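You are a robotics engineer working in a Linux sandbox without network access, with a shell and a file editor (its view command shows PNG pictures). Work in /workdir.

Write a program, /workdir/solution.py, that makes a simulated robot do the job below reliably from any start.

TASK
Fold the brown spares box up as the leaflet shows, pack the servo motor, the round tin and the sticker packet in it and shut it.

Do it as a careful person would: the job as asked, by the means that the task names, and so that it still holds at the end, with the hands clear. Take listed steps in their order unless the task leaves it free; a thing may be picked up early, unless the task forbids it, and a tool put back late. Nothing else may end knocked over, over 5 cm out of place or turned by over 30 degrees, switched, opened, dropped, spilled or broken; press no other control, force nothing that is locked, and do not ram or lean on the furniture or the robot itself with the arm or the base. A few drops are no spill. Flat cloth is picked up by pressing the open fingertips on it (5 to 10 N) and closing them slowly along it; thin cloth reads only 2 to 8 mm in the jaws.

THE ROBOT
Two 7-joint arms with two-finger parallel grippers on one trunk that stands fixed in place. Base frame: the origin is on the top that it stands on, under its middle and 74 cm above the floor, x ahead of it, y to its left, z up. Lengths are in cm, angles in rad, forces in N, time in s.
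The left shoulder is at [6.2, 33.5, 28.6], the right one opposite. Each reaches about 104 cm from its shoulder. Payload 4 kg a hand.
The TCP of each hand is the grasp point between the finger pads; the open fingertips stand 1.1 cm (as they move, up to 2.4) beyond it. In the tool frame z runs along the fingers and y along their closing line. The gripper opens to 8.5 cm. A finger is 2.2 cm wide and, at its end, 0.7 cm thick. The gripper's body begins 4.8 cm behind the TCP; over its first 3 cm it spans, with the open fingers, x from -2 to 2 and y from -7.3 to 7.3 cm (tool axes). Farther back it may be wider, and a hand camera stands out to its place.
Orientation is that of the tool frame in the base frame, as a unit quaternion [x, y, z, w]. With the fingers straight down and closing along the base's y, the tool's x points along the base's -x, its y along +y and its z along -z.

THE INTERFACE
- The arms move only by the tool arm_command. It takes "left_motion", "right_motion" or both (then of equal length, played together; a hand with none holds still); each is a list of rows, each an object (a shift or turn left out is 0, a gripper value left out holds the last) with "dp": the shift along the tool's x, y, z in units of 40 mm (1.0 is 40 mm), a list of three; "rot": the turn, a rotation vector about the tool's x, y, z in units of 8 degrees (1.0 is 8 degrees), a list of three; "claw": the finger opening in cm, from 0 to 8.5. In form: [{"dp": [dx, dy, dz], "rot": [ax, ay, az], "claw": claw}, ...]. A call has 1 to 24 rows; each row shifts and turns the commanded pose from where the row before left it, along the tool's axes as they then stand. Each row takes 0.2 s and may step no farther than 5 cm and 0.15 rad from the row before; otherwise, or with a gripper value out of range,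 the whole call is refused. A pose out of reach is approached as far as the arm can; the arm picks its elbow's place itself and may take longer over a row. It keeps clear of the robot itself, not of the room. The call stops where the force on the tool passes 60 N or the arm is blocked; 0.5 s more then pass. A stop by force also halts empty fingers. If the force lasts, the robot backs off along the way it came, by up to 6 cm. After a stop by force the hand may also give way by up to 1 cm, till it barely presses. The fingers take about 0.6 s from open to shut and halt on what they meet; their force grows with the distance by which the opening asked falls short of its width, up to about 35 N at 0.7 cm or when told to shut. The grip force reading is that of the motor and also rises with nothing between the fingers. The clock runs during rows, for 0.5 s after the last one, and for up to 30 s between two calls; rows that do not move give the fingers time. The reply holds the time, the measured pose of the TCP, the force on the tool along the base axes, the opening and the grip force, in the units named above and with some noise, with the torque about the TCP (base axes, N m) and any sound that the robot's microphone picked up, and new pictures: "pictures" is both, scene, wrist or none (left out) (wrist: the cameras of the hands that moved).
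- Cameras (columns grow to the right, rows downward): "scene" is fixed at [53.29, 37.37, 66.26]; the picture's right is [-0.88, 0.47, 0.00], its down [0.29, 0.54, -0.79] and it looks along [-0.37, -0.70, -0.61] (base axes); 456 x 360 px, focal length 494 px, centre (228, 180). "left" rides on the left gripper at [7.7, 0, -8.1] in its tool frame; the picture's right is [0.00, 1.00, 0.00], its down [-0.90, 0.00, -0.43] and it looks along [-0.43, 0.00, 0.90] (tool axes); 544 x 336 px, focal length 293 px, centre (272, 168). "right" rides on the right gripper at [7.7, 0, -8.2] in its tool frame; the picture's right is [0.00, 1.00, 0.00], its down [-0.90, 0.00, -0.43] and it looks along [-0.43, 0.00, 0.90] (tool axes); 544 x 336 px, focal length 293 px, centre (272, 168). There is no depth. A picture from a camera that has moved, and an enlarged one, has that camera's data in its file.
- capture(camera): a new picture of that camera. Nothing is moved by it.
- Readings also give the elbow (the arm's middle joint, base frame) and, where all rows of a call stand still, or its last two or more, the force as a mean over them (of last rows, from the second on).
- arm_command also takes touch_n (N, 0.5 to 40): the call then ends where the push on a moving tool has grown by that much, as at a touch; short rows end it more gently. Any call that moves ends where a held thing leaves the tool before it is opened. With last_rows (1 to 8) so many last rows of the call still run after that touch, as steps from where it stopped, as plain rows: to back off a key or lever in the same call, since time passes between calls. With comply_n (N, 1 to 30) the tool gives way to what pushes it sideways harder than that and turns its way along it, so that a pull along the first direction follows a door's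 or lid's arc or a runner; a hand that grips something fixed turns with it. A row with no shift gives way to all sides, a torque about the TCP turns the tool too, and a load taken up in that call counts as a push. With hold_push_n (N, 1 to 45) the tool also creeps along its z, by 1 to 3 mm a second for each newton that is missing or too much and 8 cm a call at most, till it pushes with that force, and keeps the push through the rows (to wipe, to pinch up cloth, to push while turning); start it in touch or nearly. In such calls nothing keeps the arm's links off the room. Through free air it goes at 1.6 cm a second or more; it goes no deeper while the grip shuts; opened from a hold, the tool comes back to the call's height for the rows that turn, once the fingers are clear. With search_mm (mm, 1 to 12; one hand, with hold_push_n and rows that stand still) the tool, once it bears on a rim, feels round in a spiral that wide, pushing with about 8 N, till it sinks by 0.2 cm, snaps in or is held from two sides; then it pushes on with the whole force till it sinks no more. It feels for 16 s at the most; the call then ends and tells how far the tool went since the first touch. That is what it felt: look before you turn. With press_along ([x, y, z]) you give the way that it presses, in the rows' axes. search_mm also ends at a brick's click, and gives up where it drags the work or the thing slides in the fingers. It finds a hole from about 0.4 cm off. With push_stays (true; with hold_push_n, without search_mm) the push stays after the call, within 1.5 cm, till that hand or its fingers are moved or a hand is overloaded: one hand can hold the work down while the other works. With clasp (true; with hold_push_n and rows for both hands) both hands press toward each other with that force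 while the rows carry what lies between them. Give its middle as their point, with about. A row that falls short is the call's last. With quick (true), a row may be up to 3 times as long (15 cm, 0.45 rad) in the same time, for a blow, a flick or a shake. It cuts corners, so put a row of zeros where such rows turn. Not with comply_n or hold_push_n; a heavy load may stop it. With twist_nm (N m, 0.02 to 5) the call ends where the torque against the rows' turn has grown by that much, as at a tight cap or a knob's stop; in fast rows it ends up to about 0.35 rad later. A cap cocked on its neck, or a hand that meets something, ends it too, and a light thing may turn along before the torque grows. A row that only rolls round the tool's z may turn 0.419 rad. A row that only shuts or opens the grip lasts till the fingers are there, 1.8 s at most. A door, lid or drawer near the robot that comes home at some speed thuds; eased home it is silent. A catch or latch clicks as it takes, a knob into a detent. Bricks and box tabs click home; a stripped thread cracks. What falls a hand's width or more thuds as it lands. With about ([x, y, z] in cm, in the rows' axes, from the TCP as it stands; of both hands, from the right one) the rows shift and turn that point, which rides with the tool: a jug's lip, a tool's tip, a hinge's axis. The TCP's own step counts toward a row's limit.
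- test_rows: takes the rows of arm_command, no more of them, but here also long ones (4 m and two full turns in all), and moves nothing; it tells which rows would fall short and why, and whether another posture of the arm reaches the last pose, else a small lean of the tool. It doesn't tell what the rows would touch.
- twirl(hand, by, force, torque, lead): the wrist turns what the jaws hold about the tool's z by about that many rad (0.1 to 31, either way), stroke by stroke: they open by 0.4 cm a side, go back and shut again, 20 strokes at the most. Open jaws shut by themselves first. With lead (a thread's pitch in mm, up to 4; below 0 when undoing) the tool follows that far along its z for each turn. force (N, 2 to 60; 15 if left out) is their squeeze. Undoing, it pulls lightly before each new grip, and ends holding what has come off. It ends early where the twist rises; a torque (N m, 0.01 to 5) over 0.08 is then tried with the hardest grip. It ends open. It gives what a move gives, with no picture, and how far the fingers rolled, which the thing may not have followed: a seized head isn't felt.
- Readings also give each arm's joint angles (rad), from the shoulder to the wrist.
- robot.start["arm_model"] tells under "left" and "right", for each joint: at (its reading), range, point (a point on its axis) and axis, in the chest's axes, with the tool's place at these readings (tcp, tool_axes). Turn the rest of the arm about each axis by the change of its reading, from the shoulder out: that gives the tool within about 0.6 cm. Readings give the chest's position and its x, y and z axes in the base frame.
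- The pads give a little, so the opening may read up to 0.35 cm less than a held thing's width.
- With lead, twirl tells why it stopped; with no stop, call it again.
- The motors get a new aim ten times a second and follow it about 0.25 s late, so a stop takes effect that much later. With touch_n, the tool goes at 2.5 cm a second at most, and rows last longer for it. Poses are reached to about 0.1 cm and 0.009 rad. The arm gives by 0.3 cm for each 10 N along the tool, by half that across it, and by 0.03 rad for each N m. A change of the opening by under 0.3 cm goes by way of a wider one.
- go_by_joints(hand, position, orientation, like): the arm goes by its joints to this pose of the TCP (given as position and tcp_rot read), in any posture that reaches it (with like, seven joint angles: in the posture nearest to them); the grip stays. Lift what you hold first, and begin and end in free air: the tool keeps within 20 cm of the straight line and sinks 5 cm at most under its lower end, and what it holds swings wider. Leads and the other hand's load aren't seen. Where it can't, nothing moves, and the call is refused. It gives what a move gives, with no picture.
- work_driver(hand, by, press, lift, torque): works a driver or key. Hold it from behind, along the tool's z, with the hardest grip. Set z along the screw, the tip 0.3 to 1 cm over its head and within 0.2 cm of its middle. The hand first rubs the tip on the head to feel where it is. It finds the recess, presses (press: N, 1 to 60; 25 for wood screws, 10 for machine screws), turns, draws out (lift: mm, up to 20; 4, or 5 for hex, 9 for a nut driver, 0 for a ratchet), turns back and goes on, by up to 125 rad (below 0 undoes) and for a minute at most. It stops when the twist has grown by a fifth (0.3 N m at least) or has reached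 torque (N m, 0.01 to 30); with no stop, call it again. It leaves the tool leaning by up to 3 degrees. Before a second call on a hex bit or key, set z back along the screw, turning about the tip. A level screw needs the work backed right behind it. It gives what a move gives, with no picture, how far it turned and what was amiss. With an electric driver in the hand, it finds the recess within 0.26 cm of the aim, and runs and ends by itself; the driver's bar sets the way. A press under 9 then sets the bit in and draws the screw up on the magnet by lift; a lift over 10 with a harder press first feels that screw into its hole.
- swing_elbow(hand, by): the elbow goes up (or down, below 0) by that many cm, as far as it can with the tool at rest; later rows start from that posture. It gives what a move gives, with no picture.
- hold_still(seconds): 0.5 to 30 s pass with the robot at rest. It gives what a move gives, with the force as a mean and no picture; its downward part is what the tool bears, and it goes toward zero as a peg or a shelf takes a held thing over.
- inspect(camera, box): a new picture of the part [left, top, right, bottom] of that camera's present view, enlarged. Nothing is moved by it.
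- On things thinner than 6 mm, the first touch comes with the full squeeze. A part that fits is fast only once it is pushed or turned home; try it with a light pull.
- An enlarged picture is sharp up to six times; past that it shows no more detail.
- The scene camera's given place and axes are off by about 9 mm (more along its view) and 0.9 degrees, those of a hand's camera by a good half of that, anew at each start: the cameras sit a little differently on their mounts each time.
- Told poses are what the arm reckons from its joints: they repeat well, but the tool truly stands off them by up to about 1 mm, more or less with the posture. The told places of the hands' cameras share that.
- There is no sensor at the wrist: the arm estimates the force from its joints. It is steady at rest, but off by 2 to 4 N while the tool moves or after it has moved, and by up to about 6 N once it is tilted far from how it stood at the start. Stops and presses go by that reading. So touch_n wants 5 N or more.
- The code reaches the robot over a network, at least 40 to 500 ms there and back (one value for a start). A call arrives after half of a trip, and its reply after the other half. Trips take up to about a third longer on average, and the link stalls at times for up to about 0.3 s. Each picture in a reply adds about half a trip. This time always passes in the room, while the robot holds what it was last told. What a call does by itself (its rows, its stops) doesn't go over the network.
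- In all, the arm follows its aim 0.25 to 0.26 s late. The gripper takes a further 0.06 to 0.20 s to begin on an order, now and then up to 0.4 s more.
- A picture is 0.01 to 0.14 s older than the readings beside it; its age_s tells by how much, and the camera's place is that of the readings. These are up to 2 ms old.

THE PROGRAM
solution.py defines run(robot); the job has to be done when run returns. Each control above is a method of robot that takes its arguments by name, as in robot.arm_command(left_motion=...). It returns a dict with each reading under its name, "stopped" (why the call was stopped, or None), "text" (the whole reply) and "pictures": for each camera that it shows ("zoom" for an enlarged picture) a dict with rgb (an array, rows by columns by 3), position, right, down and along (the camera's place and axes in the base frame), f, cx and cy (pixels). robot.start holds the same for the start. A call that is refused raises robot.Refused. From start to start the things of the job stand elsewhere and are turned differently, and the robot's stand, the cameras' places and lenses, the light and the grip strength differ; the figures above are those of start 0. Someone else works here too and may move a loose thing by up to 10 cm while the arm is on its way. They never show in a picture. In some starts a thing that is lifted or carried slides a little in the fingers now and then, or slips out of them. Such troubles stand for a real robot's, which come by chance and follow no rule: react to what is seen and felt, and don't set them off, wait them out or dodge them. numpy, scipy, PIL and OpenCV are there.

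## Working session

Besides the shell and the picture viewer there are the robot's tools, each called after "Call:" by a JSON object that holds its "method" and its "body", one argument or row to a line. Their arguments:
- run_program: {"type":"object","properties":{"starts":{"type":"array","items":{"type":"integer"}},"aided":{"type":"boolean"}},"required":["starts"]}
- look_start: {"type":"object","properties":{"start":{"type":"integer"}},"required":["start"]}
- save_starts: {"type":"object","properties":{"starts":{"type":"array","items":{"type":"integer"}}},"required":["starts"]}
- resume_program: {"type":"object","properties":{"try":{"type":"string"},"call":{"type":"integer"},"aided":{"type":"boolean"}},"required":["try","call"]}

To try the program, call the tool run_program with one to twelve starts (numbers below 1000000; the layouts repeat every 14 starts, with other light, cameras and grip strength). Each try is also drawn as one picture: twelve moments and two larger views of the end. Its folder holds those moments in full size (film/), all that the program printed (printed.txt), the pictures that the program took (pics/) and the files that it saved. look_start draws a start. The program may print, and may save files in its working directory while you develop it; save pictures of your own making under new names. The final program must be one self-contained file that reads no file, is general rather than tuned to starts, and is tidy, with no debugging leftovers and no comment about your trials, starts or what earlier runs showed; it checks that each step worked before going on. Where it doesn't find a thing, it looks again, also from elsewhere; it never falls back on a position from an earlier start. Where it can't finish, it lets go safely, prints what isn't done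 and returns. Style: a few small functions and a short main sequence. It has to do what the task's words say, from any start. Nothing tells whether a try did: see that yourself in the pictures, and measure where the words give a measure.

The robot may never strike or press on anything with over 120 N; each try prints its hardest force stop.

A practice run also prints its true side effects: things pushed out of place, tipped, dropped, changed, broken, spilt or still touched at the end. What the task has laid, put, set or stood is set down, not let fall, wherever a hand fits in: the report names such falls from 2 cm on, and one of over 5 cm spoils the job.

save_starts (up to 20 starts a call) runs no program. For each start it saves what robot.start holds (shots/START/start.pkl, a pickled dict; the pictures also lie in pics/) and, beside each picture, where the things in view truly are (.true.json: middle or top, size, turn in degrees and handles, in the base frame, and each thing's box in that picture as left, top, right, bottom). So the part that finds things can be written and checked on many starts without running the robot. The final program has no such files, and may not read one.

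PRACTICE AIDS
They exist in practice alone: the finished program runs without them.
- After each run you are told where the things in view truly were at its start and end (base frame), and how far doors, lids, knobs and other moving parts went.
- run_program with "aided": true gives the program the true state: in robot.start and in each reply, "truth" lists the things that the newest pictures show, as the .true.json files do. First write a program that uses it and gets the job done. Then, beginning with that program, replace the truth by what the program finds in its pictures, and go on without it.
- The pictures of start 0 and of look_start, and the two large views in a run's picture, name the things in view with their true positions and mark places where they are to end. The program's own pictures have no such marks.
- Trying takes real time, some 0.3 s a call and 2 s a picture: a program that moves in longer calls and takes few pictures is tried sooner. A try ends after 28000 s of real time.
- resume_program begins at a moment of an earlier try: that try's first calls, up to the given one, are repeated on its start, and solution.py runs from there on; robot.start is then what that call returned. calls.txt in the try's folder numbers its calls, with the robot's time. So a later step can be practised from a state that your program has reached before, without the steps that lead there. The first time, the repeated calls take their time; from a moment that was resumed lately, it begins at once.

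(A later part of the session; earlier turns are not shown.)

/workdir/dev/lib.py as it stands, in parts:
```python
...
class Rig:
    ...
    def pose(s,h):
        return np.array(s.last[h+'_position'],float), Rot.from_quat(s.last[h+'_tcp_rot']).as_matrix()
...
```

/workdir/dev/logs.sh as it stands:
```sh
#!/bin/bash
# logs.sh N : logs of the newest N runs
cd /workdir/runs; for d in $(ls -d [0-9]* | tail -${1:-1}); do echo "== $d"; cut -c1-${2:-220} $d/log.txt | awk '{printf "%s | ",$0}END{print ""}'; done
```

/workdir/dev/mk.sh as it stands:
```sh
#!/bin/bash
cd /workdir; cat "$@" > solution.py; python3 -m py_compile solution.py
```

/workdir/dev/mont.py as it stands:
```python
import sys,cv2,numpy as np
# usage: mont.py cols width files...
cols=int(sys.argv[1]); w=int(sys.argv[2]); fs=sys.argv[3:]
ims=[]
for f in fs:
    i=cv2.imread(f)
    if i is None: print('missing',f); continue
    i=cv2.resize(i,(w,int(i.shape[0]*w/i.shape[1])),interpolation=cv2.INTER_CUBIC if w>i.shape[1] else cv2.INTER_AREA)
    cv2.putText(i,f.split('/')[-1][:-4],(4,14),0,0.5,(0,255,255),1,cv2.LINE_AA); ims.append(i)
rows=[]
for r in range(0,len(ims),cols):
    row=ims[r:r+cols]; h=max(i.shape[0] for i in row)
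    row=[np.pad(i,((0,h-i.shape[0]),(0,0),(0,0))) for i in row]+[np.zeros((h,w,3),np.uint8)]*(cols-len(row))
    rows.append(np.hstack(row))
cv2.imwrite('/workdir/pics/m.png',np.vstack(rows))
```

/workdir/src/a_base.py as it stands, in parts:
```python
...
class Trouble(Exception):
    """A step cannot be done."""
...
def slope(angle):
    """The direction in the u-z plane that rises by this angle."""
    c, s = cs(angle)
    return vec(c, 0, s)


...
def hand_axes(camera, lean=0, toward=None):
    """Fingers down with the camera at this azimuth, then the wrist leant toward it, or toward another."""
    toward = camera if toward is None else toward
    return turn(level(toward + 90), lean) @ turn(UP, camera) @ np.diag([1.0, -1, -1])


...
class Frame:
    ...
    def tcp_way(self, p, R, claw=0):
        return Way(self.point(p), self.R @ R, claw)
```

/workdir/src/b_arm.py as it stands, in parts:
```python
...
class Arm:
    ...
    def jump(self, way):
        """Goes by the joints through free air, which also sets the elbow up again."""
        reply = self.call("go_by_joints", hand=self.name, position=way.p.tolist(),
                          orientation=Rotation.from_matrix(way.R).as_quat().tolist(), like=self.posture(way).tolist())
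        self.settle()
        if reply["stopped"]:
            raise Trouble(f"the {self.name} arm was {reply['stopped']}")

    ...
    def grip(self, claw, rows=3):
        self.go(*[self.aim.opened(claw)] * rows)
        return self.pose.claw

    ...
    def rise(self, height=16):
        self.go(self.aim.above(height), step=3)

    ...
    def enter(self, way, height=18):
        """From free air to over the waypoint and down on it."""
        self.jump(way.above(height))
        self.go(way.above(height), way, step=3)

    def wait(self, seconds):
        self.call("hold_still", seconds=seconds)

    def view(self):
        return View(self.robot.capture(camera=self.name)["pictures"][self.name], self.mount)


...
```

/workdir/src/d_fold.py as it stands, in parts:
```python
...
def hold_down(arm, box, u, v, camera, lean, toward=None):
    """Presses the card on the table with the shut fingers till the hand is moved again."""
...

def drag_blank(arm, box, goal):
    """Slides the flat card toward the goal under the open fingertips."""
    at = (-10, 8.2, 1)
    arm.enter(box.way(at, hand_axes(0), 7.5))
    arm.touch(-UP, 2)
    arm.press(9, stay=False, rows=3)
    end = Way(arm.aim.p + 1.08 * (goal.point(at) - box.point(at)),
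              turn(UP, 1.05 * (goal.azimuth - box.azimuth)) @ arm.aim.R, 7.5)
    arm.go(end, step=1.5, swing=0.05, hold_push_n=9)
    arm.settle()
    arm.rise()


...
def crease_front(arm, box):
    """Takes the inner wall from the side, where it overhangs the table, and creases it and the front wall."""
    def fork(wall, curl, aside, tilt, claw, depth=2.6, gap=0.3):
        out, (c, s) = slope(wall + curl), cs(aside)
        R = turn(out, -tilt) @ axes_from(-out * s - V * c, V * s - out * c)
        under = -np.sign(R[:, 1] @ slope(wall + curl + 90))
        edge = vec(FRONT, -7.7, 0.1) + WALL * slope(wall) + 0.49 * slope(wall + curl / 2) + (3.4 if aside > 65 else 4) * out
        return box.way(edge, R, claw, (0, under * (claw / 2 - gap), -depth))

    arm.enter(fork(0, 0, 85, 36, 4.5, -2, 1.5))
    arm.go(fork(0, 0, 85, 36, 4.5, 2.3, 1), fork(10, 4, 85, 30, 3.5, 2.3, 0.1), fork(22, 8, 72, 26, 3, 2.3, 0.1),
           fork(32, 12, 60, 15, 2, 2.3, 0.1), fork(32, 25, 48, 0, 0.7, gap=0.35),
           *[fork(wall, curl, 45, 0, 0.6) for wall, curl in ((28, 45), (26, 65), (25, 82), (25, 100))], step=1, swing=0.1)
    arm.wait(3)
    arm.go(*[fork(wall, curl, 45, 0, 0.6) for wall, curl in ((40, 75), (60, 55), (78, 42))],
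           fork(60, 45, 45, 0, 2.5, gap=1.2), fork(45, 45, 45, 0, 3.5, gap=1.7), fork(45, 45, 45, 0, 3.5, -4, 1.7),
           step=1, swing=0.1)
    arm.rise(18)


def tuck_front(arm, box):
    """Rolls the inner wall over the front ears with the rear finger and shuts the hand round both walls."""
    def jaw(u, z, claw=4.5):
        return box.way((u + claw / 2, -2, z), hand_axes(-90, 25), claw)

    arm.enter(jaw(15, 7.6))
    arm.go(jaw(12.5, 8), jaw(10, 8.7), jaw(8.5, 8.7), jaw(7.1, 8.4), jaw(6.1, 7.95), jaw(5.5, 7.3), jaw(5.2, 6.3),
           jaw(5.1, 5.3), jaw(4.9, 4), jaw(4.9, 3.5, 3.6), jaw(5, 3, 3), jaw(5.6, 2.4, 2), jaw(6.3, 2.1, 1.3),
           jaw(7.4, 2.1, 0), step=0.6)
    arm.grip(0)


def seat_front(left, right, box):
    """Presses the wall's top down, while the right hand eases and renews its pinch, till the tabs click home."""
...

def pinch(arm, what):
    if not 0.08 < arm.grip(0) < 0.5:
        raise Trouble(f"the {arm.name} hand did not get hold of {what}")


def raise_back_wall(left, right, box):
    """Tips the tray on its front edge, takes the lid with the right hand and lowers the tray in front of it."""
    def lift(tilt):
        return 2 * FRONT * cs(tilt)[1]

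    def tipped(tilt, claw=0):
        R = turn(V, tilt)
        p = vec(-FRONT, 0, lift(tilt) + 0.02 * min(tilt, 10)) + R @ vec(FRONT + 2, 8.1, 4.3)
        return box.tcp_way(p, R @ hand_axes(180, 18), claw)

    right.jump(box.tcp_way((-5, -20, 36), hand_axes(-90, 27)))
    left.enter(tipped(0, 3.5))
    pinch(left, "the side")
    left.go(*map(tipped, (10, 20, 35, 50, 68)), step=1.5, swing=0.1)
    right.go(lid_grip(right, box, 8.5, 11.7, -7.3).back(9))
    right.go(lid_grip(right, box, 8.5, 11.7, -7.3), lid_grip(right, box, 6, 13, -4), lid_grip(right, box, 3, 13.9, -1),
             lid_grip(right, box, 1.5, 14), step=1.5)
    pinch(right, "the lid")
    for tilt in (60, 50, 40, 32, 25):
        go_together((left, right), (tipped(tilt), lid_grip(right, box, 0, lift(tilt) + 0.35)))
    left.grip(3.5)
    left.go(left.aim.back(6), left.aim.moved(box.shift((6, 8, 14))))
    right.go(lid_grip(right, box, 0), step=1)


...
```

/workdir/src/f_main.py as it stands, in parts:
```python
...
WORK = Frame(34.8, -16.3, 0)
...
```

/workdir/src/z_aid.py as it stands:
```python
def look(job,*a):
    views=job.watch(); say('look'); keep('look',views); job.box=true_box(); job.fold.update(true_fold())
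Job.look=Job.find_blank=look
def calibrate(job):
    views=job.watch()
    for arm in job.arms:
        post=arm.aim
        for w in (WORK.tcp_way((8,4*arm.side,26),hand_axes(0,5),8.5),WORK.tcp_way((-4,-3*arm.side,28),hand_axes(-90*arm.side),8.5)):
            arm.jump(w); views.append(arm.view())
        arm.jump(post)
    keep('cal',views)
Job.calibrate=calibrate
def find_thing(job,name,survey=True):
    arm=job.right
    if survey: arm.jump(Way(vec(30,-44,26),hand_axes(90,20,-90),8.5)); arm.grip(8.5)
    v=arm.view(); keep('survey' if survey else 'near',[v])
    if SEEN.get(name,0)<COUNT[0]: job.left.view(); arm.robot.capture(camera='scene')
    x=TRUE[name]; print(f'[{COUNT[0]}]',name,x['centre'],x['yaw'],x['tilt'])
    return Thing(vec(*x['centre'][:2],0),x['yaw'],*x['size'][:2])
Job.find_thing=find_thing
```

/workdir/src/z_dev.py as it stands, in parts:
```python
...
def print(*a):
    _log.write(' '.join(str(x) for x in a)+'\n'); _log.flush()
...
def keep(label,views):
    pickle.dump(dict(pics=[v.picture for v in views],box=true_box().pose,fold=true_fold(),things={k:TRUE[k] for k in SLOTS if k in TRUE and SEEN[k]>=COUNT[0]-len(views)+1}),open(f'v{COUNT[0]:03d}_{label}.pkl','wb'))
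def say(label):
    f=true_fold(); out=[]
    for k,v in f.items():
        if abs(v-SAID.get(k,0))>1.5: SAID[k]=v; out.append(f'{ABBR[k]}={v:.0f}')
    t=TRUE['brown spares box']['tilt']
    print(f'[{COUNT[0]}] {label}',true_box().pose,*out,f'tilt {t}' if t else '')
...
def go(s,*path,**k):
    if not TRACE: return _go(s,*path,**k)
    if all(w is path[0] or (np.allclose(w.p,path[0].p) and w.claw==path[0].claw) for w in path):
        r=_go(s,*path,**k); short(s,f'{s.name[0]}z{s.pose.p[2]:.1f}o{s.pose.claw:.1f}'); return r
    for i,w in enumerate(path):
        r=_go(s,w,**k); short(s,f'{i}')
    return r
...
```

```bash
cd /workdir; python3 dev/mont.py 3 560 runs/043_start5/pics/216_right.png runs/043_start5/pics/218_scene.png runs/042_start5/pics/202_right.png runs/042_start5/pics/212_right.png runs/042_start5/pics/215_right.png runs/042_start5/pics/218_right.png
```

```text
(no output)
```

View /workdir/pics/m.png

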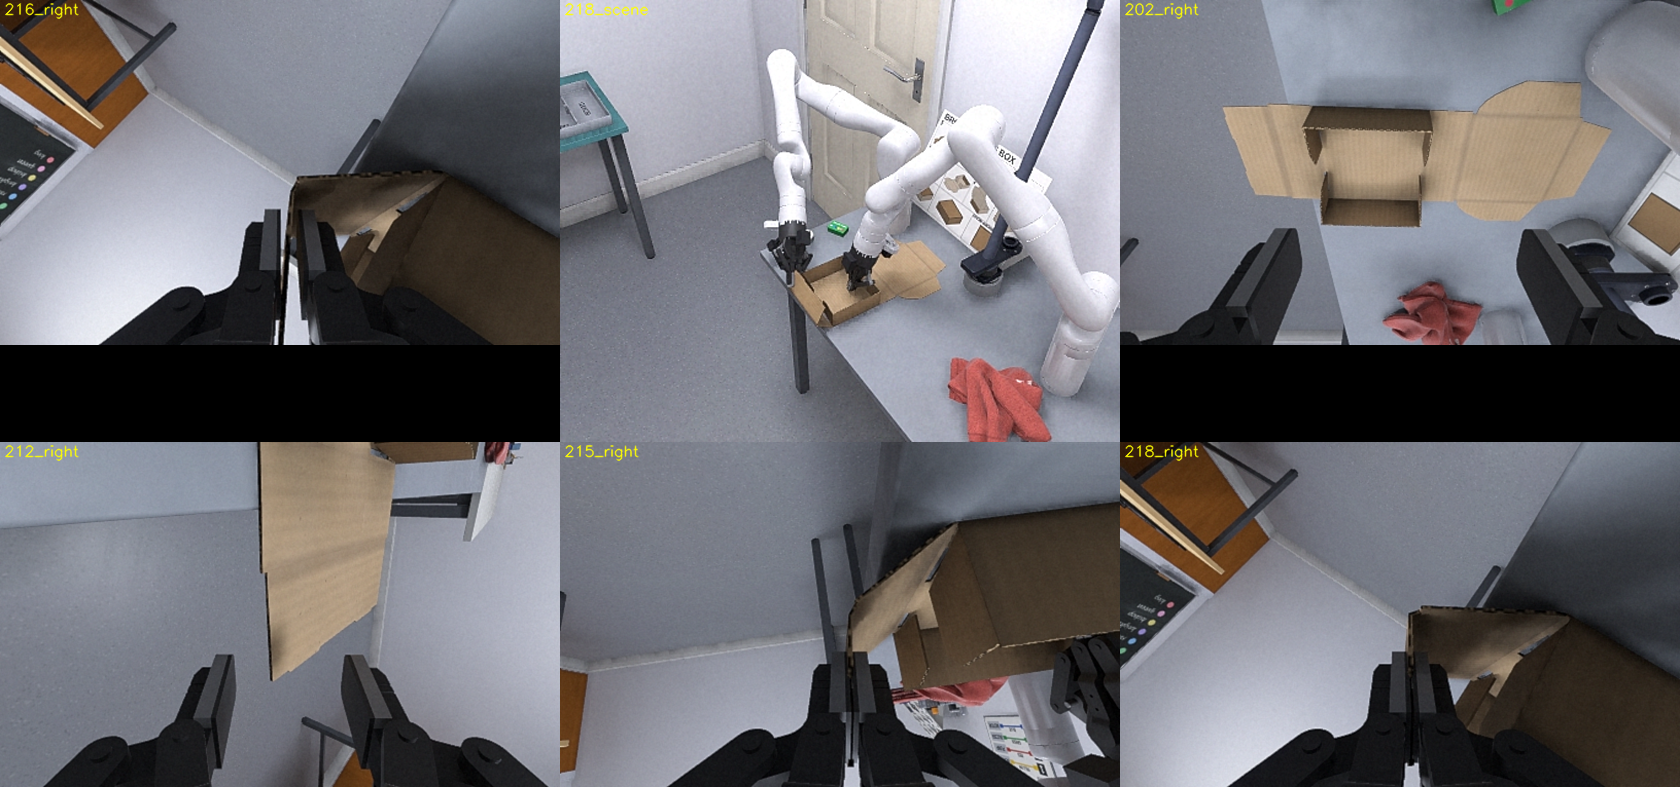

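```bash
cd /workdir; python3 - <<'E'
s=open('src/d_fold.py').read()
old=s[s.index("    arm.enter(fork(0, 0, 85, 36, 4.5, -2, 1.5))"):s.index("def tuck_front")]
new='''    arm.enter(fork(0, 0, 85, 36, 4.5, -2, 1.5))
    arm.go(fork(0, 0, 85, 36, 4.5, 2.3, 1), fork(10, 4, 85, 30, 3.5, 2.3, 0.1), fork(22, 8, 72, 26, 3, 2.3, 0.1),
           fork(32, 12, 60, 15, 2, 2.3, 0.1), fork(32, 22, 48, 0, 1.2, gap=0.4), step=1, swing=0.1)
    pinch(arm, "the inner wall")
    arm.go(*[fork(wall, curl) for wall, curl in ((30, 45), (28, 65), (27, 82), (27, 100))], step=1, swing=0.1)
    arm.wait(3)
    arm.go(*[fork(wall, curl) for wall, curl in ((42, 76), (60, 56), (76, 44))], step=1, swing=0.1)
    arm.go(fork(60, 45, claw=2.5, gap=1.2), fork(45, 45, claw=3.5, gap=1.7), fork(45, 45, claw=3.5, depth=-4, gap=1.7),
           step=1, swing=0.1)
    arm.rise(18)


'''
s=s.replace(old,new)
s=s.replace("def fork(wall, curl, aside, tilt, claw, depth=2.6, gap=0.3):","def fork(wall, curl, aside=45, tilt=0, claw=0, depth=2.6, gap=0):")
s=s.replace("0.49 * slope(wall + curl / 2)","0.49 * slope(wall + curl / 4)")
p=s[s.index("def pinch("):s.index("def raise_back_wall")]
s=s.replace(p,"").replace("def drag_blank(",p+"def drag_blank(")
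open('src/d_fold.py','w').write(s)
E
cat > src/z_x.py <<'E'
def fold_front(left, right, box, creased):
    if creased: raise Trouble('second')
    hold_down(left, box, -4.5, 0.5, 180, 14, 150)
    crease_front(right, box)
    right.jump(WORK.tcp_way((4, -20, 22), hand_axes(-90, 25), 8.5)); right.grip(8.5); v=right.view(); say('creased'); keep('creased',[v])
    tuck_front(right, box); print('tucked',right.pose.claw)
    if right.pose.claw>1: raise Trouble('tuck')
    seat_front(left, right, box)
E
dev/mk.sh src/[a-f]_*.py src/z_dev.py src/z_aid.py src/z_x.py
```

```text
(no output)
```

Call:
{"method": "run_program", "body": {
  "starts": [1,3,4,7],
  "aided": true
}}

```text
start 1: the program ran to its end; ended at 24 s after 9 calls; force stops 0; side effects: none; picture: runs/044_start1/film.png
truly, at the start (base frame, cm): brown spares box middle [25.2, -27.7, 0.1], turned 110.0 degrees; servo motor middle [40.3, -48.0, 1.0], turned -19.0 degrees; brown spares box inside top [25.1, -27.7, 0.2], turned 110.0 degrees; round tin middle [30.9, -51.2, 1.0], turned -116.0 degrees; sticker packet middle [19.1, -51.6, 0.9], turned -176.0 degrees; brown spares box right front ear middle [31.1, -14.2, 0.1], turned to -0.0 degrees (shut 90.0, open 0.0); brown spares box inner wall middle [40.1, -22.3, 0.1], turned to -0.0 degrees (shut 90.0, open 0.0); brown spares box wall top middle [37.5, -23.3, 0.1], turned to -0.0 degrees (shut 90.0, open 0.0); brown spares box front wall middle [34.7, -24.3, 0.1], turned to -0.0 degrees (shut 90.0, open 0.0); brown spares box right side middle [21.6, -17.6, 0.1], turned to -0.0 degrees (shut 90.0, open 0.0); red t-shirt middle [22.5, 19.8, 2.6], its own corners (two of the hem, then the upper outer ends) [[28.0, 22.1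, 0.6], [25.4, 17.4, 0.2], [21.6, 23.1, 0.1], [22.6, 5.2, 0.7]], the middle of its top edge [18.5, 16.0, 0.2], 20% lying open; brown spares box left front ear middle [38.4, -34.3, 0.1], turned to -0.0 degrees (shut 90.0, open 0.0); brown spares box left side middle [28.9, -37.8, 0.1], turned to -0.0 degrees (shut 90.0, open 0.0); brown spares box right back ear middle [12.1, -21.0, 0.1], turned to 0.0 degrees (shut 90.0, open 0.0); brown spares box left back ear middle [19.4, -41.2, 0.1], turned to 0.0 degrees (shut 90.0, open 0.0); brown spares box back wall middle [15.7, -31.1, 0.1], turned to -0.0 degrees (shut 90.0, open 0.0)
truly, at the end (base frame, cm): brown spares box middle [25.2, -27.7, 0.1], turned 110.0 degrees; servo motor middle [40.3, -48.0, 1.0], turned -19.0 degrees; brown spares box inside top [25.1, -27.7, 0.2], turned 110.0 degrees; round tin middle [30.9, -51.2, 1.0], turned -116.0 degrees; sticker packet middle [19.1, -51.6, 0.9], turned -176.0 degrees; brown spares box left side middle [28.9, -37.8, 0.1], turned to -0.0 degrees (shut 90.0, open 0.0); brown spares box left front ear middle [38.4, -34.3, 0.1], turned to -0.0 degrees (shut 90.0, open 0.0); brown spares box front wall middle [34.7, -24.3, 0.1], turned to -0.0 degrees (shut 90.0, open 0.0); brown spares box wall top middle [37.5, -23.3, 0.1], turned to -0.0 degrees (shut 90.0, open 0.0); brown spares box left back ear middle [19.4, -41.2, 0.1], turned to 0.0 degrees (shut 90.0, open 0.0); brown spares box inner wall middle [40.1, -22.3, 0.1], turned to -0.0 degrees (shut 90.0, open 0.0); brown spares box back wall middle [15.7, -31.1, 0.1], turned to -0.0 degrees (shut 90.0, open 0.0); brown spares box right front ear middle [31.1, -14.2, 0.1], turned to -0.0 degrees (shut 90.0, open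 0.0); red t-shirt middle [22.5, 19.8, 2.6], its own corners (two of the hem, then the upper outer ends) [[28.0, 22.1, 0.6], [25.4, 17.4, 0.2], [21.6, 23.1, 0.1], [22.6, 5.2, 0.7]], the middle of its top edge [18.5, 16.0, 0.2], 20% lying open; brown spares box right side middle [21.6, -17.6, 0.1], turned to -0.0 degrees (shut 90.0, open 0.0); brown spares box right back ear middle [12.1, -21.0, 0.1], turned to 0.0 degrees (shut 90.0, open 0.0)
truly, parts that move: brown spares box right front ear turns from 90 (shut) to 0 (open) degrees: -0 at the start, -0 to -0 on the way, -0 at the end; brown spares box inner wall turns from 90 (shut) to 0 (open) degrees: -0 at the start, -0 to -0 on the way, -0 at the end; brown spares box wall top turns from 90 (shut) to 0 (open) degrees: -0 at the start, -0 to -0 on the way, -0 at the end; brown spares box front wall turns from 90 (shut) to 0 (open) degrees: -0 at the start, -0 to -0 on the way, -0 at the end; brown spares box right side turns from 90 (shut) to 0 (open) degrees: -0 at the start, -0 to -0 on the way, -0 at the end; brown spares box left front ear turns from 90 (shut) to 0 (open) degrees: -0 at the start, -0 to -0 on the way, -0 at the end; brown spares box left side turns from 90 (shut) to 0 (open) degrees: -0 at the start, -0 to -0 on the way, -0 at the end; brown spares box right back ear turns from 90 (shut) to 0 (open) degrees: 0 at the start, 0 to 0 on the way, 0 at the end

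start 3: the program ran to its end; ended at 911 s after 344 calls; force stops 0; side effects: none; picture: runs/044_start3/film.png
truly, at the start (base frame, cm): brown spares box middle [34.7, -20.5, 0.1], turned 91.0 degrees; servo motor middle [28.8, -41.4, 1.0], turned -92.0 degrees; brown spares box inside top [34.6, -20.5, 0.2], turned 91.0 degrees; round tin middle [37.8, -39.8, 1.0], turned -11.0 degrees; brown spares box right side middle [34.4, -9.7, 0.1], turned to -0.0 degrees (shut 90.0, open 0.0); brown spares box right front ear middle [44.6, -9.5, 0.1], turned to -0.0 degrees (shut 90.0, open 0.0); brown spares box right back ear middle [24.4, -10.0, 0.1], turned to 0.0 degrees (shut 90.0, open 0.0); brown spares box front wall middle [44.8, -20.2, 0.1], turned to -0.0 degrees (shut 90.0, open 0.0); brown spares box wall top middle [47.7, -20.2, 0.1], turned to -0.0 degrees (shut 90.0, open 0.0); brown spares box back wall middle [24.6, -20.7, 0.1], turned to -0.0 degrees (shut 90.0, open 0.0); brown spares box inner wall middle [50.5, -20.1, 0.1], turned to -0.0 degrees (shut 90.0, open 0.0); brown spares box right lid wing middle [14.2, -11.1, 0.1], turned to 0.0 degrees (shut 90.0, open 0.0); brown spares box left side middle [34.9, -31.2, 0.1], turned to -0.0 degrees (shut 90.0, open 0.0); brown spares box left front ear middle [45.1, -31.0, 0.1], turned to -0.0 degrees (shut 90.0, open 0.0); brown spares box lid middle [14.8, -20.9, 0.1], turned to -0.0 degrees (shut 90.0, open 0.0); brown spares box left back ear middle [24.9, -31.4, 0.1], turned to 0.0 degrees (shut 90.0, open 0.0)
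truly, at the end (base frame, cm): brown spares box left lid wing middle [36.7, -25.3, 3.4], turned to 96.6 degrees (shut 90.0, open 0.0); brown spares box left side middle [36.9, -26.0, 2.8], turned to 89.2 degrees (shut 90.0, open 0.0); brown spares box right lid wing middle [36.6, -10.2, 3.4], turned to 92.9 degrees (shut 90.0, open 0.0); brown spares box right side middle [36.8, -9.7, 2.8], turned to 89.9 degrees (shut 90.0, open 0.0); brown spares box lid middle [36.3, -17.8, 5.4], turned to 92.1 degrees (shut 90.0, open 0.0); brown spares box back wall middle [29.3, -17.9, 2.8], turned to 87.7 degrees (shut 90.0, open 0.0); brown spares box wall top middle [44.1, -17.8, 5.4], turned to 87.3 degrees (shut 90.0, open 0.0); brown spares box lid flap middle [43.4, -17.8, 3.2], turned to 87.7 degrees (shut 90.0, open 0.0); brown spares box inner wall middle [43.8, -17.8, 2.8], turned to 91.9 degrees (shut 90.0, open 0.0); brown spares box front wall middle [44.3, -17.8, 2.8], turned to 89.5 degrees (shut 90.0, open 0.0); red t-shirt middle [22.5, 29.8, 2.6], its own corners (two of the hem, then the upper outer ends) [[28.0, 32.1, 0.6], [25.4, 27.4, 0.2], [21.6, 33.1, 0.1], [22.6, 15.2, 0.7]], the middle of its top edge [18.5, 26.0, 0.2], 20% lying open
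truly, parts that move: brown spares box right side turns from 90 (shut) to 0 (open) degrees: -0 at the start, -0 to 146.2 on the way, 89.9 at the end; brown spares box right front ear turns from 90 (shut) to 0 (open) degrees: -0 at the start, -20 to 161 on the way, 89.6 at the end; brown spares box right back ear turns from 90 (shut) to 0 (open) degrees: 0 at the start, -19.9 to 159.1 on the way, 89.6 at the end; brown spares box front wall turns from 90 (shut) to 0 (open) degrees: -0 at the start, -0.1 to 89.8 on the way, 89.5 at the end; brown spares box wall top turns from 90 (shut) to 0 (open) degrees: -0 at the start, -0 to 88.8 on the way, 87.3 at the end; brown spares box back wall turns from 90 (shut) to 0 (open) degrees: -0 at the start, -2.8 to 90.5 on the way, 87.7 at the end; brown spares box inner wall turns from 90 (shut) to 0 (open) degrees: -0 at the start, -0 to 103 on the way, 91.9 at the end; brown spares box right lid wing turns from 90 (shut) to 0 (open) degrees: 0 at the start, 0 to 156.7 on the way, 92.9 at the end

start 4: the program ran to its end; ended at 896 s after 344 calls; force stops 0; side effects: none; picture: runs/044_start4/film.png
truly, at the start (base frame, cm): brown spares box middle [28.8, -22.8, 0.1], turned 98.0 degrees; servo motor middle [41.0, -44.0, 1.0], turned -32.0 degrees; brown spares box inside top [28.7, -22.8, 0.2], turned 98.0 degrees; round tin middle [30.2, -42.2, 1.0], turned -117.0 degrees; sticker packet middle [19.0, -42.6, 0.9], turned -51.0 degrees; brown spares box right front ear middle [37.5, -10.8, 0.1], turned to -0.0 degrees (shut 90.0, open 0.0); brown spares box right side middle [27.4, -12.1, 0.1], turned to -0.0 degrees (shut 90.0, open 0.0); brown spares box front wall middle [38.9, -21.4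, 0.1], turned to -0.0 degrees (shut 90.0, open 0.0); brown spares box wall top middle [41.7, -21.0, 0.1], turned to -0.0 degrees (shut 90.0, open 0.0); brown spares box inner wall middle [44.6, -20.7, 0.1], turned to -0.0 degrees (shut 90.0, open 0.0); brown spares box right back ear middle [17.5, -13.5, 0.1], turned to 0.0 degrees (shut 90.0, open 0.0); brown spares box back wall middle [18.8, -24.1, 0.1], turned to -0.0 degrees (shut 90.0, open 0.0); brown spares box left front ear middle [40.3, -32.1, 0.1], turned to -0.0 degrees (shut 90.0, open 0.0); red t-shirt middle [22.5, 24.8, 2.6], its own corners (two of the hem, then the upper outer ends) [[28.0, 27.1, 0.6], [25.4, 22.4, 0.2], [21.6, 28.1, 0.1], [22.6, 10.2, 0.7]], the middle of its top edge [18.5, 21.0, 0.2], 20% lying open; brown spares box left side middle [30.3, -33.4, 0.1], turned to -0.0 degrees (shut 90.0, open 0.0); brown spares box right lid wing middle [7.5, -15.8, 0.1], turned to 0.0 degrees (shut 90.0, open 0.0)
truly, at the end (base frame, cm): brown spares box middle [36.5, -17.3, 0.1], turned 90.0 degrees; brown spares box left lid wing middle [36.3, -24.9, 3.4], turned to 93.7 degrees (shut 90.0, open 0.0); brown spares box left side middle [36.4, -25.4, 2.8], turned to 89.2 degrees (shut 90.0, open 0.0); brown spares box right lid wing middle [36.3, -9.7, 3.4], turned to 94.8 degrees (shut 90.0, open 0.0); brown spares box right side middle [36.5, -9.2, 2.8], turned to 90.0 degrees (shut 90.0, open 0.0); brown spares box lid middle [35.9, -17.3, 5.5], turned to 91.8 degrees (shut 90.0, open 0.0); brown spares box back wall middle [28.9, -17.3, 2.8], turned to 87.7 degrees (shut 90.0, open 0.0); brown spares box wall top middle [43.7, -17.3, 5.4], turned to 86.5 degrees (shut 90.0, open 0.0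); brown spares box inner wall middle [43.4, -17.3, 2.8], turned to 92.7 degrees (shut 90.0, open 0.0); brown spares box front wall middle [43.9, -17.3, 2.8], turned to 89.5 degrees (shut 90.0, open 0.0); red t-shirt middle [22.5, 24.8, 2.6], its own corners (two of the hem, then the upper outer ends) [[28.0, 27.1, 0.6], [25.4, 22.4, 0.2], [21.6, 28.1, 0.1], [22.6, 10.2, 0.7]], the middle of its top edge [18.5, 21.0, 0.2], 20% lying open
truly, parts that move: brown spares box right front ear turns from 90 (shut) to 0 (open) degrees: -0 at the start, -19.5 to 158.9 on the way, 89.6 at the end; brown spares box right side turns from 90 (shut) to 0 (open) degrees: -0 at the start, -0 to 146 on the way, 90 at the end; brown spares box front wall turns from 90 (shut) to 0 (open) degrees: -0 at the start, -0.1 to 90.5 on the way, 89.5 at the end; brown spares box wall top turns from 90 (shut) to 0 (open) degrees: -0 at the start, -0 to 88.5 on the way, 86.5 at the end; brown spares box inner wall turns from 90 (shut) to 0 (open) degrees: -0 at the start, -0 to 126.7 on the way, 92.7 at the end; brown spares box right back ear turns from 90 (shut) to 0 (open) degrees: 0 at the start, -19.4 to 159 on the way, 89.5 at the end; brown spares box back wall turns from 90 (shut) to 0 (open) degrees: -0 at the start, -2.7 to 90.5 on the way, 87.7 at the end; brown spares box left front ear turns from 90 (shut) to 0 (open) degrees: -0 at the start, -22.6 to 159.5 on the way, 89.6 at the end

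start 7: the program ran to its end; ended at 1000 s after 359 calls; force stops 0; side effects: none; picture: runs/044_start7/film.png
truly, at the start (base frame, cm): brown spares box middle [29.0, -25.6, 0.1], turned 117.0 degrees; servo motor middle [38.6, -50.0, 1.0], turned -85.0 degrees; brown spares box inside top [28.9, -25.7, 0.2], turned 117.0 degrees; round tin middle [26.2, -48.5, 1.0], turned 65.0 degrees; brown spares box inner wall middle [43.1, -18.4, 0.1], turned to -0.0 degrees (shut 90.0, open 0.0); brown spares box front wall middle [38.0, -21.0, 0.1], turned to -0.0 degrees (shut 90.0, open 0.0); brown spares box right front ear middle [33.2, -11.5, 0.1], turned to -0.0 degrees (shut 90.0, open 0.0); brown spares box left side middle [33.9, -35.2, 0.1], turned to -0.0 degrees (shut 90.0, open 0.0); brown spares box left front ear middle [43.0, -30.6, 0.1], turned to -0.0 degrees (shut 90.0, open 0.0); brown spares box left back ear middle [25.0, -39.8, 0.1], turned to 0.0 degrees (shut 90.0, open 0.0); brown spares box right side middle [24.1, -16.1, 0.1], turned to -0.0 degrees (shut 90.0, open 0.0)
truly, at the end (base frame, cm): brown spares box right lid wing middle [36.6, -8.6, 3.3], turned to 92.7 degrees (shut 90.0, open 0.0); brown spares box left lid wing middle [36.9, -23.9, 3.3], turned to 93.0 degrees (shut 90.0, open 0.0); brown spares box right side middle [36.8, -8.2, 2.8], turned to 90.4 degrees (shut 90.0, open 0.0); brown spares box left side middle [37.1, -24.4, 2.8], turned to 89.3 degrees (shut 90.0, open 0.0); brown spares box lid middle [36.4, -16.2, 5.4], turned to 92.4 degrees (shut 90.0, open 0.0); brown spares box back wall middle [29.4, -16.4, 2.8], turned to 87.8 degrees (shut 90.0, open 0.0); brown spares box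 wall top middle [44.2, -16.1, 5.4], turned to 85.5 degrees (shut 90.0, open 0.0); red t-shirt middle [22.5, 19.8, 2.6], its own corners (two of the hem, then the upper outer ends) [[28.0, 22.1, 0.6], [25.4, 17.4, 0.2], [21.6, 23.1, 0.1], [22.6, 5.2, 0.7]], the middle of its top edge [18.5, 16.0, 0.2], 20% lying open; brown spares box inner wall middle [43.9, -16.1, 2.8], turned to 93.7 degrees (shut 90.0, open 0.0); brown spares box front wall middle [44.4, -16.1, 2.8], turned to 89.5 degrees (shut 90.0, open 0.0)
truly, parts that move: brown spares box inner wall turns from 90 (shut) to 0 (open) degrees: -0 at the start, -0 to 126.3 on the way, 93.7 at the end; brown spares box front wall turns from 90 (shut) to 0 (open) degrees: -0 at the start, -0.1 to 90.5 on the way, 89.5 at the end; brown spares box right front ear turns from 90 (shut) to 0 (open) degrees: -0 at the start, -19.4 to 160.9 on the way, 89.6 at the end; brown spares box left side turns from 90 (shut) to 0 (open) degrees: -0 at the start, -0 to 147.2 on the way, 89.3 at the end; brown spares box left front ear turns from 90 (shut) to 0 (open) degrees: -0 at the start, -23 to 158.5 on the way, 89.6 at the end; brown spares box left back ear turns from 90 (shut) to 0 (open) degrees: 0 at the start, -22.9 to 159.3 on the way, 89.5 at the end; brown spares box right side turns from 90 (shut) to 0 (open) degrees: -0 at the start, -0 to 146 on the way, 90.4 at the end; brown spares box back wall turns from 90 (shut) to 0 (open) degrees: -0 at the start, -2.7 to 90.5 on the way, 87.8 at the end
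```

```bash
cd /workdir; dev/logs.sh 4 | sed 's/ look / /g; s/\[[0-9]*\] lost | //g'
```

```text
== 044_start1
[8] [ 25.2 -27.7  19.9]  | Not done: it found no way there; nothing moved | 
== 044_start3
[8] [ 34.7 -20.5   1.1]  | [19] [ 34.9 -17.8   0.2]  | [30] [ 34.8 -16.9   0. ]  | [62] [ 34.9 -17.    0. ] S+=87 FE+=-8 BE+=-8  | [82] [ 35.  -17.   -0.1] S-=88 FE-=-10 BE-=-10  | [99] [ 35. -17.   0.] S+=79 BE+=94  | [116] [ 35.1 -17.1  -0.1] S-=78 BE-=94  | [133] [ 35.1 -17.2  -0.2] FE+=95  | [150] [ 35.1 -17.3  -0.2] FE-=93  | [165] [ 35.1 -17.4  -0.2] S+=88 S-=89  | [181] creased [ 35.3 -17.6   0.2] FW=35 WT=41 IW=10  | tucked 0.65 |   [192] heard: click, click | [202] [ 35.3 -17.6   0. ] FE+=90 FE-=90 FW=90 WT=88 IW=92  | [220] raised [ 36.3 -17.6   0. ] S+=90 BW=77 LID=13  | [227] wing+ [ 36.1 -17.6   0. ] BW=79 LID=11 W+=93  | [239] wing- [ 36.4 -17.7   0. ] W-=97  | [258] [ 36.6 -17.6   0.2] BW=32 LID=-0 FL=59  | [261] servo motor [28.8, -41.4, 1.0] -92.0 0 | [264] servo motor [28.8, -41.4, 1.0] -92.0 0 | [273] servo motor [33.3, -20.8, 1.2] 0.0 0 | [276] round tin [37.8, -39.8, 1.0] -11.0 0 | [279] round tin [37.8, -39.8, 1.0] -11.0 0 | [288] round tin [39.5, -17.7, 1.2] 1.0 0 | [291] sticker packet [17.1, -38.4, 0.9] -45.0 0 | [294] sticker packet [17.1, -38.4, 0.9] -45.0 0 | [303] sticker packet [36.6, -38.6, 0.9] -20.0 0 | [306] sticker packet [36.6, -38.6, 0.9] -20.0 0 | [315] sticker packet [33.3, -14.7, 1.1] 0.0 0 | [319] [ 36.6 -17.8  -0.2]  | [344] [ 36.8 -17.8   0.2] BE+=90 BE-=90 BW=88 LID=92 FL=88  | 
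== 044_start4
[8] [ 28.8 -22.8   7.8]  | [18] [ 34.6 -17.2   0.2]  | [29] [ 34.8 -16.7   0.1]  | [61] [ 34.8 -16.8   0.2] S+=87 FE+=-8 BE+=-8  | [81] [ 34.9 -16.9   0.2] S-=88 FE-=-9 BE-=-9  | [98] [ 35.  -16.8   0.2] S+=78 BE+=93  | [115] [ 35.  -16.9  -0.2] S-=78 BE-=94  | [132] [ 35.  -16.9  -0.2] FE+=94  | [149] [ 35.  -16.9  -0.2] FE-=94  | [164] [ 35.  -17.   -0.2] S+=88 S-=89  | [180] creased [ 35.  -17.1   0.2] FW=35 WT=9 IW=43  | tucked 0.64 |   [192] heard: click, click | [202] [ 34.9 -17.2   0. ] FE+=90 FE-=90 FW=90 WT=87 IW=92  | [220] raised [ 36.2 -17.2   0. ] S+=90 BW=76 LID=13  | [227] wing+ [ 36.4 -17.2   0. ] W+=96  | [239] wing- [ 36.  -17.2  -0.1] BW=78 LID=11 W-=94  | [258] [ 36.1 -17.1   0. ] BW=32 LID=-0 FL=59  | [261] servo motor [41.0, -44.0, 1.0] -32.0 0 | [264] servo motor [41.0, -44.0, 1.0] -32.0 0 | [273] servo motor [32.8, -20.3, 1.2] 0.0 0 | [276] round tin [30.2, -42.2, 1.0] -117.0 0 | [279] round tin [30.2, -42.2, 1.0] -117.0 0 | [288] round tin [39.0, -17.1, 1.2] -97.0 0 | [291] sticker packet [19.0, -42.6, 0.9] -51.0 0 | [294] sticker packet [19.0, -42.6, 0.9] -51.0 0 | [303] sticker packet [36.1, -38.1, 0.9] -20.0 0 | [306] sticker packet [36.1, -38.1, 0.9] -20.0 0 | [315] sticker packet [33.0, -13.9, 1.1] 1.0 0 | [319] [ 36.1 -17.2   0. ]  | [344] [ 36.5 -17.3  -0.1] BE+=90 BE-=90 BW=88 LID=92 FL=88  | 
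== 044_start7
[8] [ 29.  -25.6  27.2]  | [19] [ 35.6 -15.7  10. ]  | [30] [ 35.1 -16.    3.8]  | [41] [ 34.9 -16.1   1.2]  | [73] [ 34.9 -16.2   1.8] S+=87 FE+=-8 BE+=-7  | [93] [ 35.  -16.2   1.7] S-=88 FE-=-10 BE-=-10  | [110] [ 35.1 -16.2   1.7] S+=78 BE+=94  | [127] [ 35.2 -16.3   1.2] S-=78 BE-=94  | [144] [ 35.2 -16.4   1.2] FE+=95  | [161] [ 35.2 -16.5   1.1] FE-=94  | [176] [ 35.2 -16.5   1.1] S+=88 S-=89  | [192] creased [ 35.3 -16.6   1.2] FW=36 WT=10 IW=41  | tucked 0.6 |   [205] heard: click, click | [217] [ 35.4 -16.8   1.2] FE+=90 FE-=90 FW=90 WT=86 IW=93  | [235] raised [ 36.7 -16.7   1.9] S+=91 BW=77 LID=13  | [242] wing+ [ 36.6 -16.7   1.7] W+=94  | [254] wing- [ 36.5 -16.7   1.1] BW=78 LID=11 W-=93  | [273] [ 36.6 -16.7   1. ] BW=32 LID=-0 FL=59  | [276] servo motor [38.6, -50.0, 1.0] -85.0 0 | [279] servo motor [38.6, -50.0, 1.0] -85.0 0 | [288] servo motor [33.5, -19.5, 1.2] 0.0 0 | [291] round tin [26.2, -48.5, 1.0] 65.0 0 | [294] round tin [26.2, -48.5, 1.0] 65.0 0 | [304] round tin [39.6, -16.6, 1.2] 102.0 0 | [307] sticker packet [10.1, -51.3, 0.9] 37.0 0 | [310] sticker packet [10.1, -51.3, 0.9] 37.0 0 | [319] sticker packet [37.1, -37.8, 0.9] 160.0 0 | [322] sticker packet [37.1, -37.8, 0.9] 160.0 0 | [331] sticker packet [33.2, -13.6, 1.1] -179.0 0 | [335] [ 36.6 -16.3   1. ]  | [359] [ 37.  -16.2   1.1] BE+=90 BE-=90 BW=88 LID=92 W+=93 FL=88  | 
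```

```bash
cd /workdir; cat > dev/pv.py <<'E'
import sys,pickle,cv2,numpy as np
# pv.py cols width file:idx ...
cols=int(sys.argv[1]); w=int(sys.argv[2]); ims=[]
for a in sys.argv[3:]:
    f,i=a.split(':'); D=pickle.load(open(f,'rb')); im=D['pics'][int(i)]['rgb'][...,::-1].copy()
    im=cv2.resize(im,(w,int(im.shape[0]*w/im.shape[1])),interpolation=cv2.INTER_AREA); cv2.putText(im,a[5:].replace('.pkl',''),(4,14),0,0.45,(0,255,255),1,cv2.LINE_AA); ims.append(im)
while len(ims)%cols: ims.append(ims[0]*0)
cv2.imwrite('/workdir/pics/m.png',np.vstack([np.hstack(ims[r:r+cols]) for r in range(0,len(ims),cols)]))
E
R=runs; python3 dev/pv.py 4 470 $R/044_start1/v008_look.pkl:0 $R/044_start1/v008_look.pkl:1 $R/044_start7/v008_look.pkl:0 $R/044_start7/v008_look.pkl:1 $R/044_start3/v042_cal.pkl:{2,3,4,5} $R/044_start4/v164_look.pkl:{0,1} $R/044_start4/v180_creased.pkl:0 $R/044_start4/v202_look.pkl:0 $R/044_start7/v273_look.pkl:{0,1} $R/044_start3/v319_look.pkl:{0,1} $R/044_start7/v359_look.pkl:{0,1} $R/044_start7/v276_survey.pkl:0 $R/044_start7/v310_near.pkl:0
```

```text
(no output)
```

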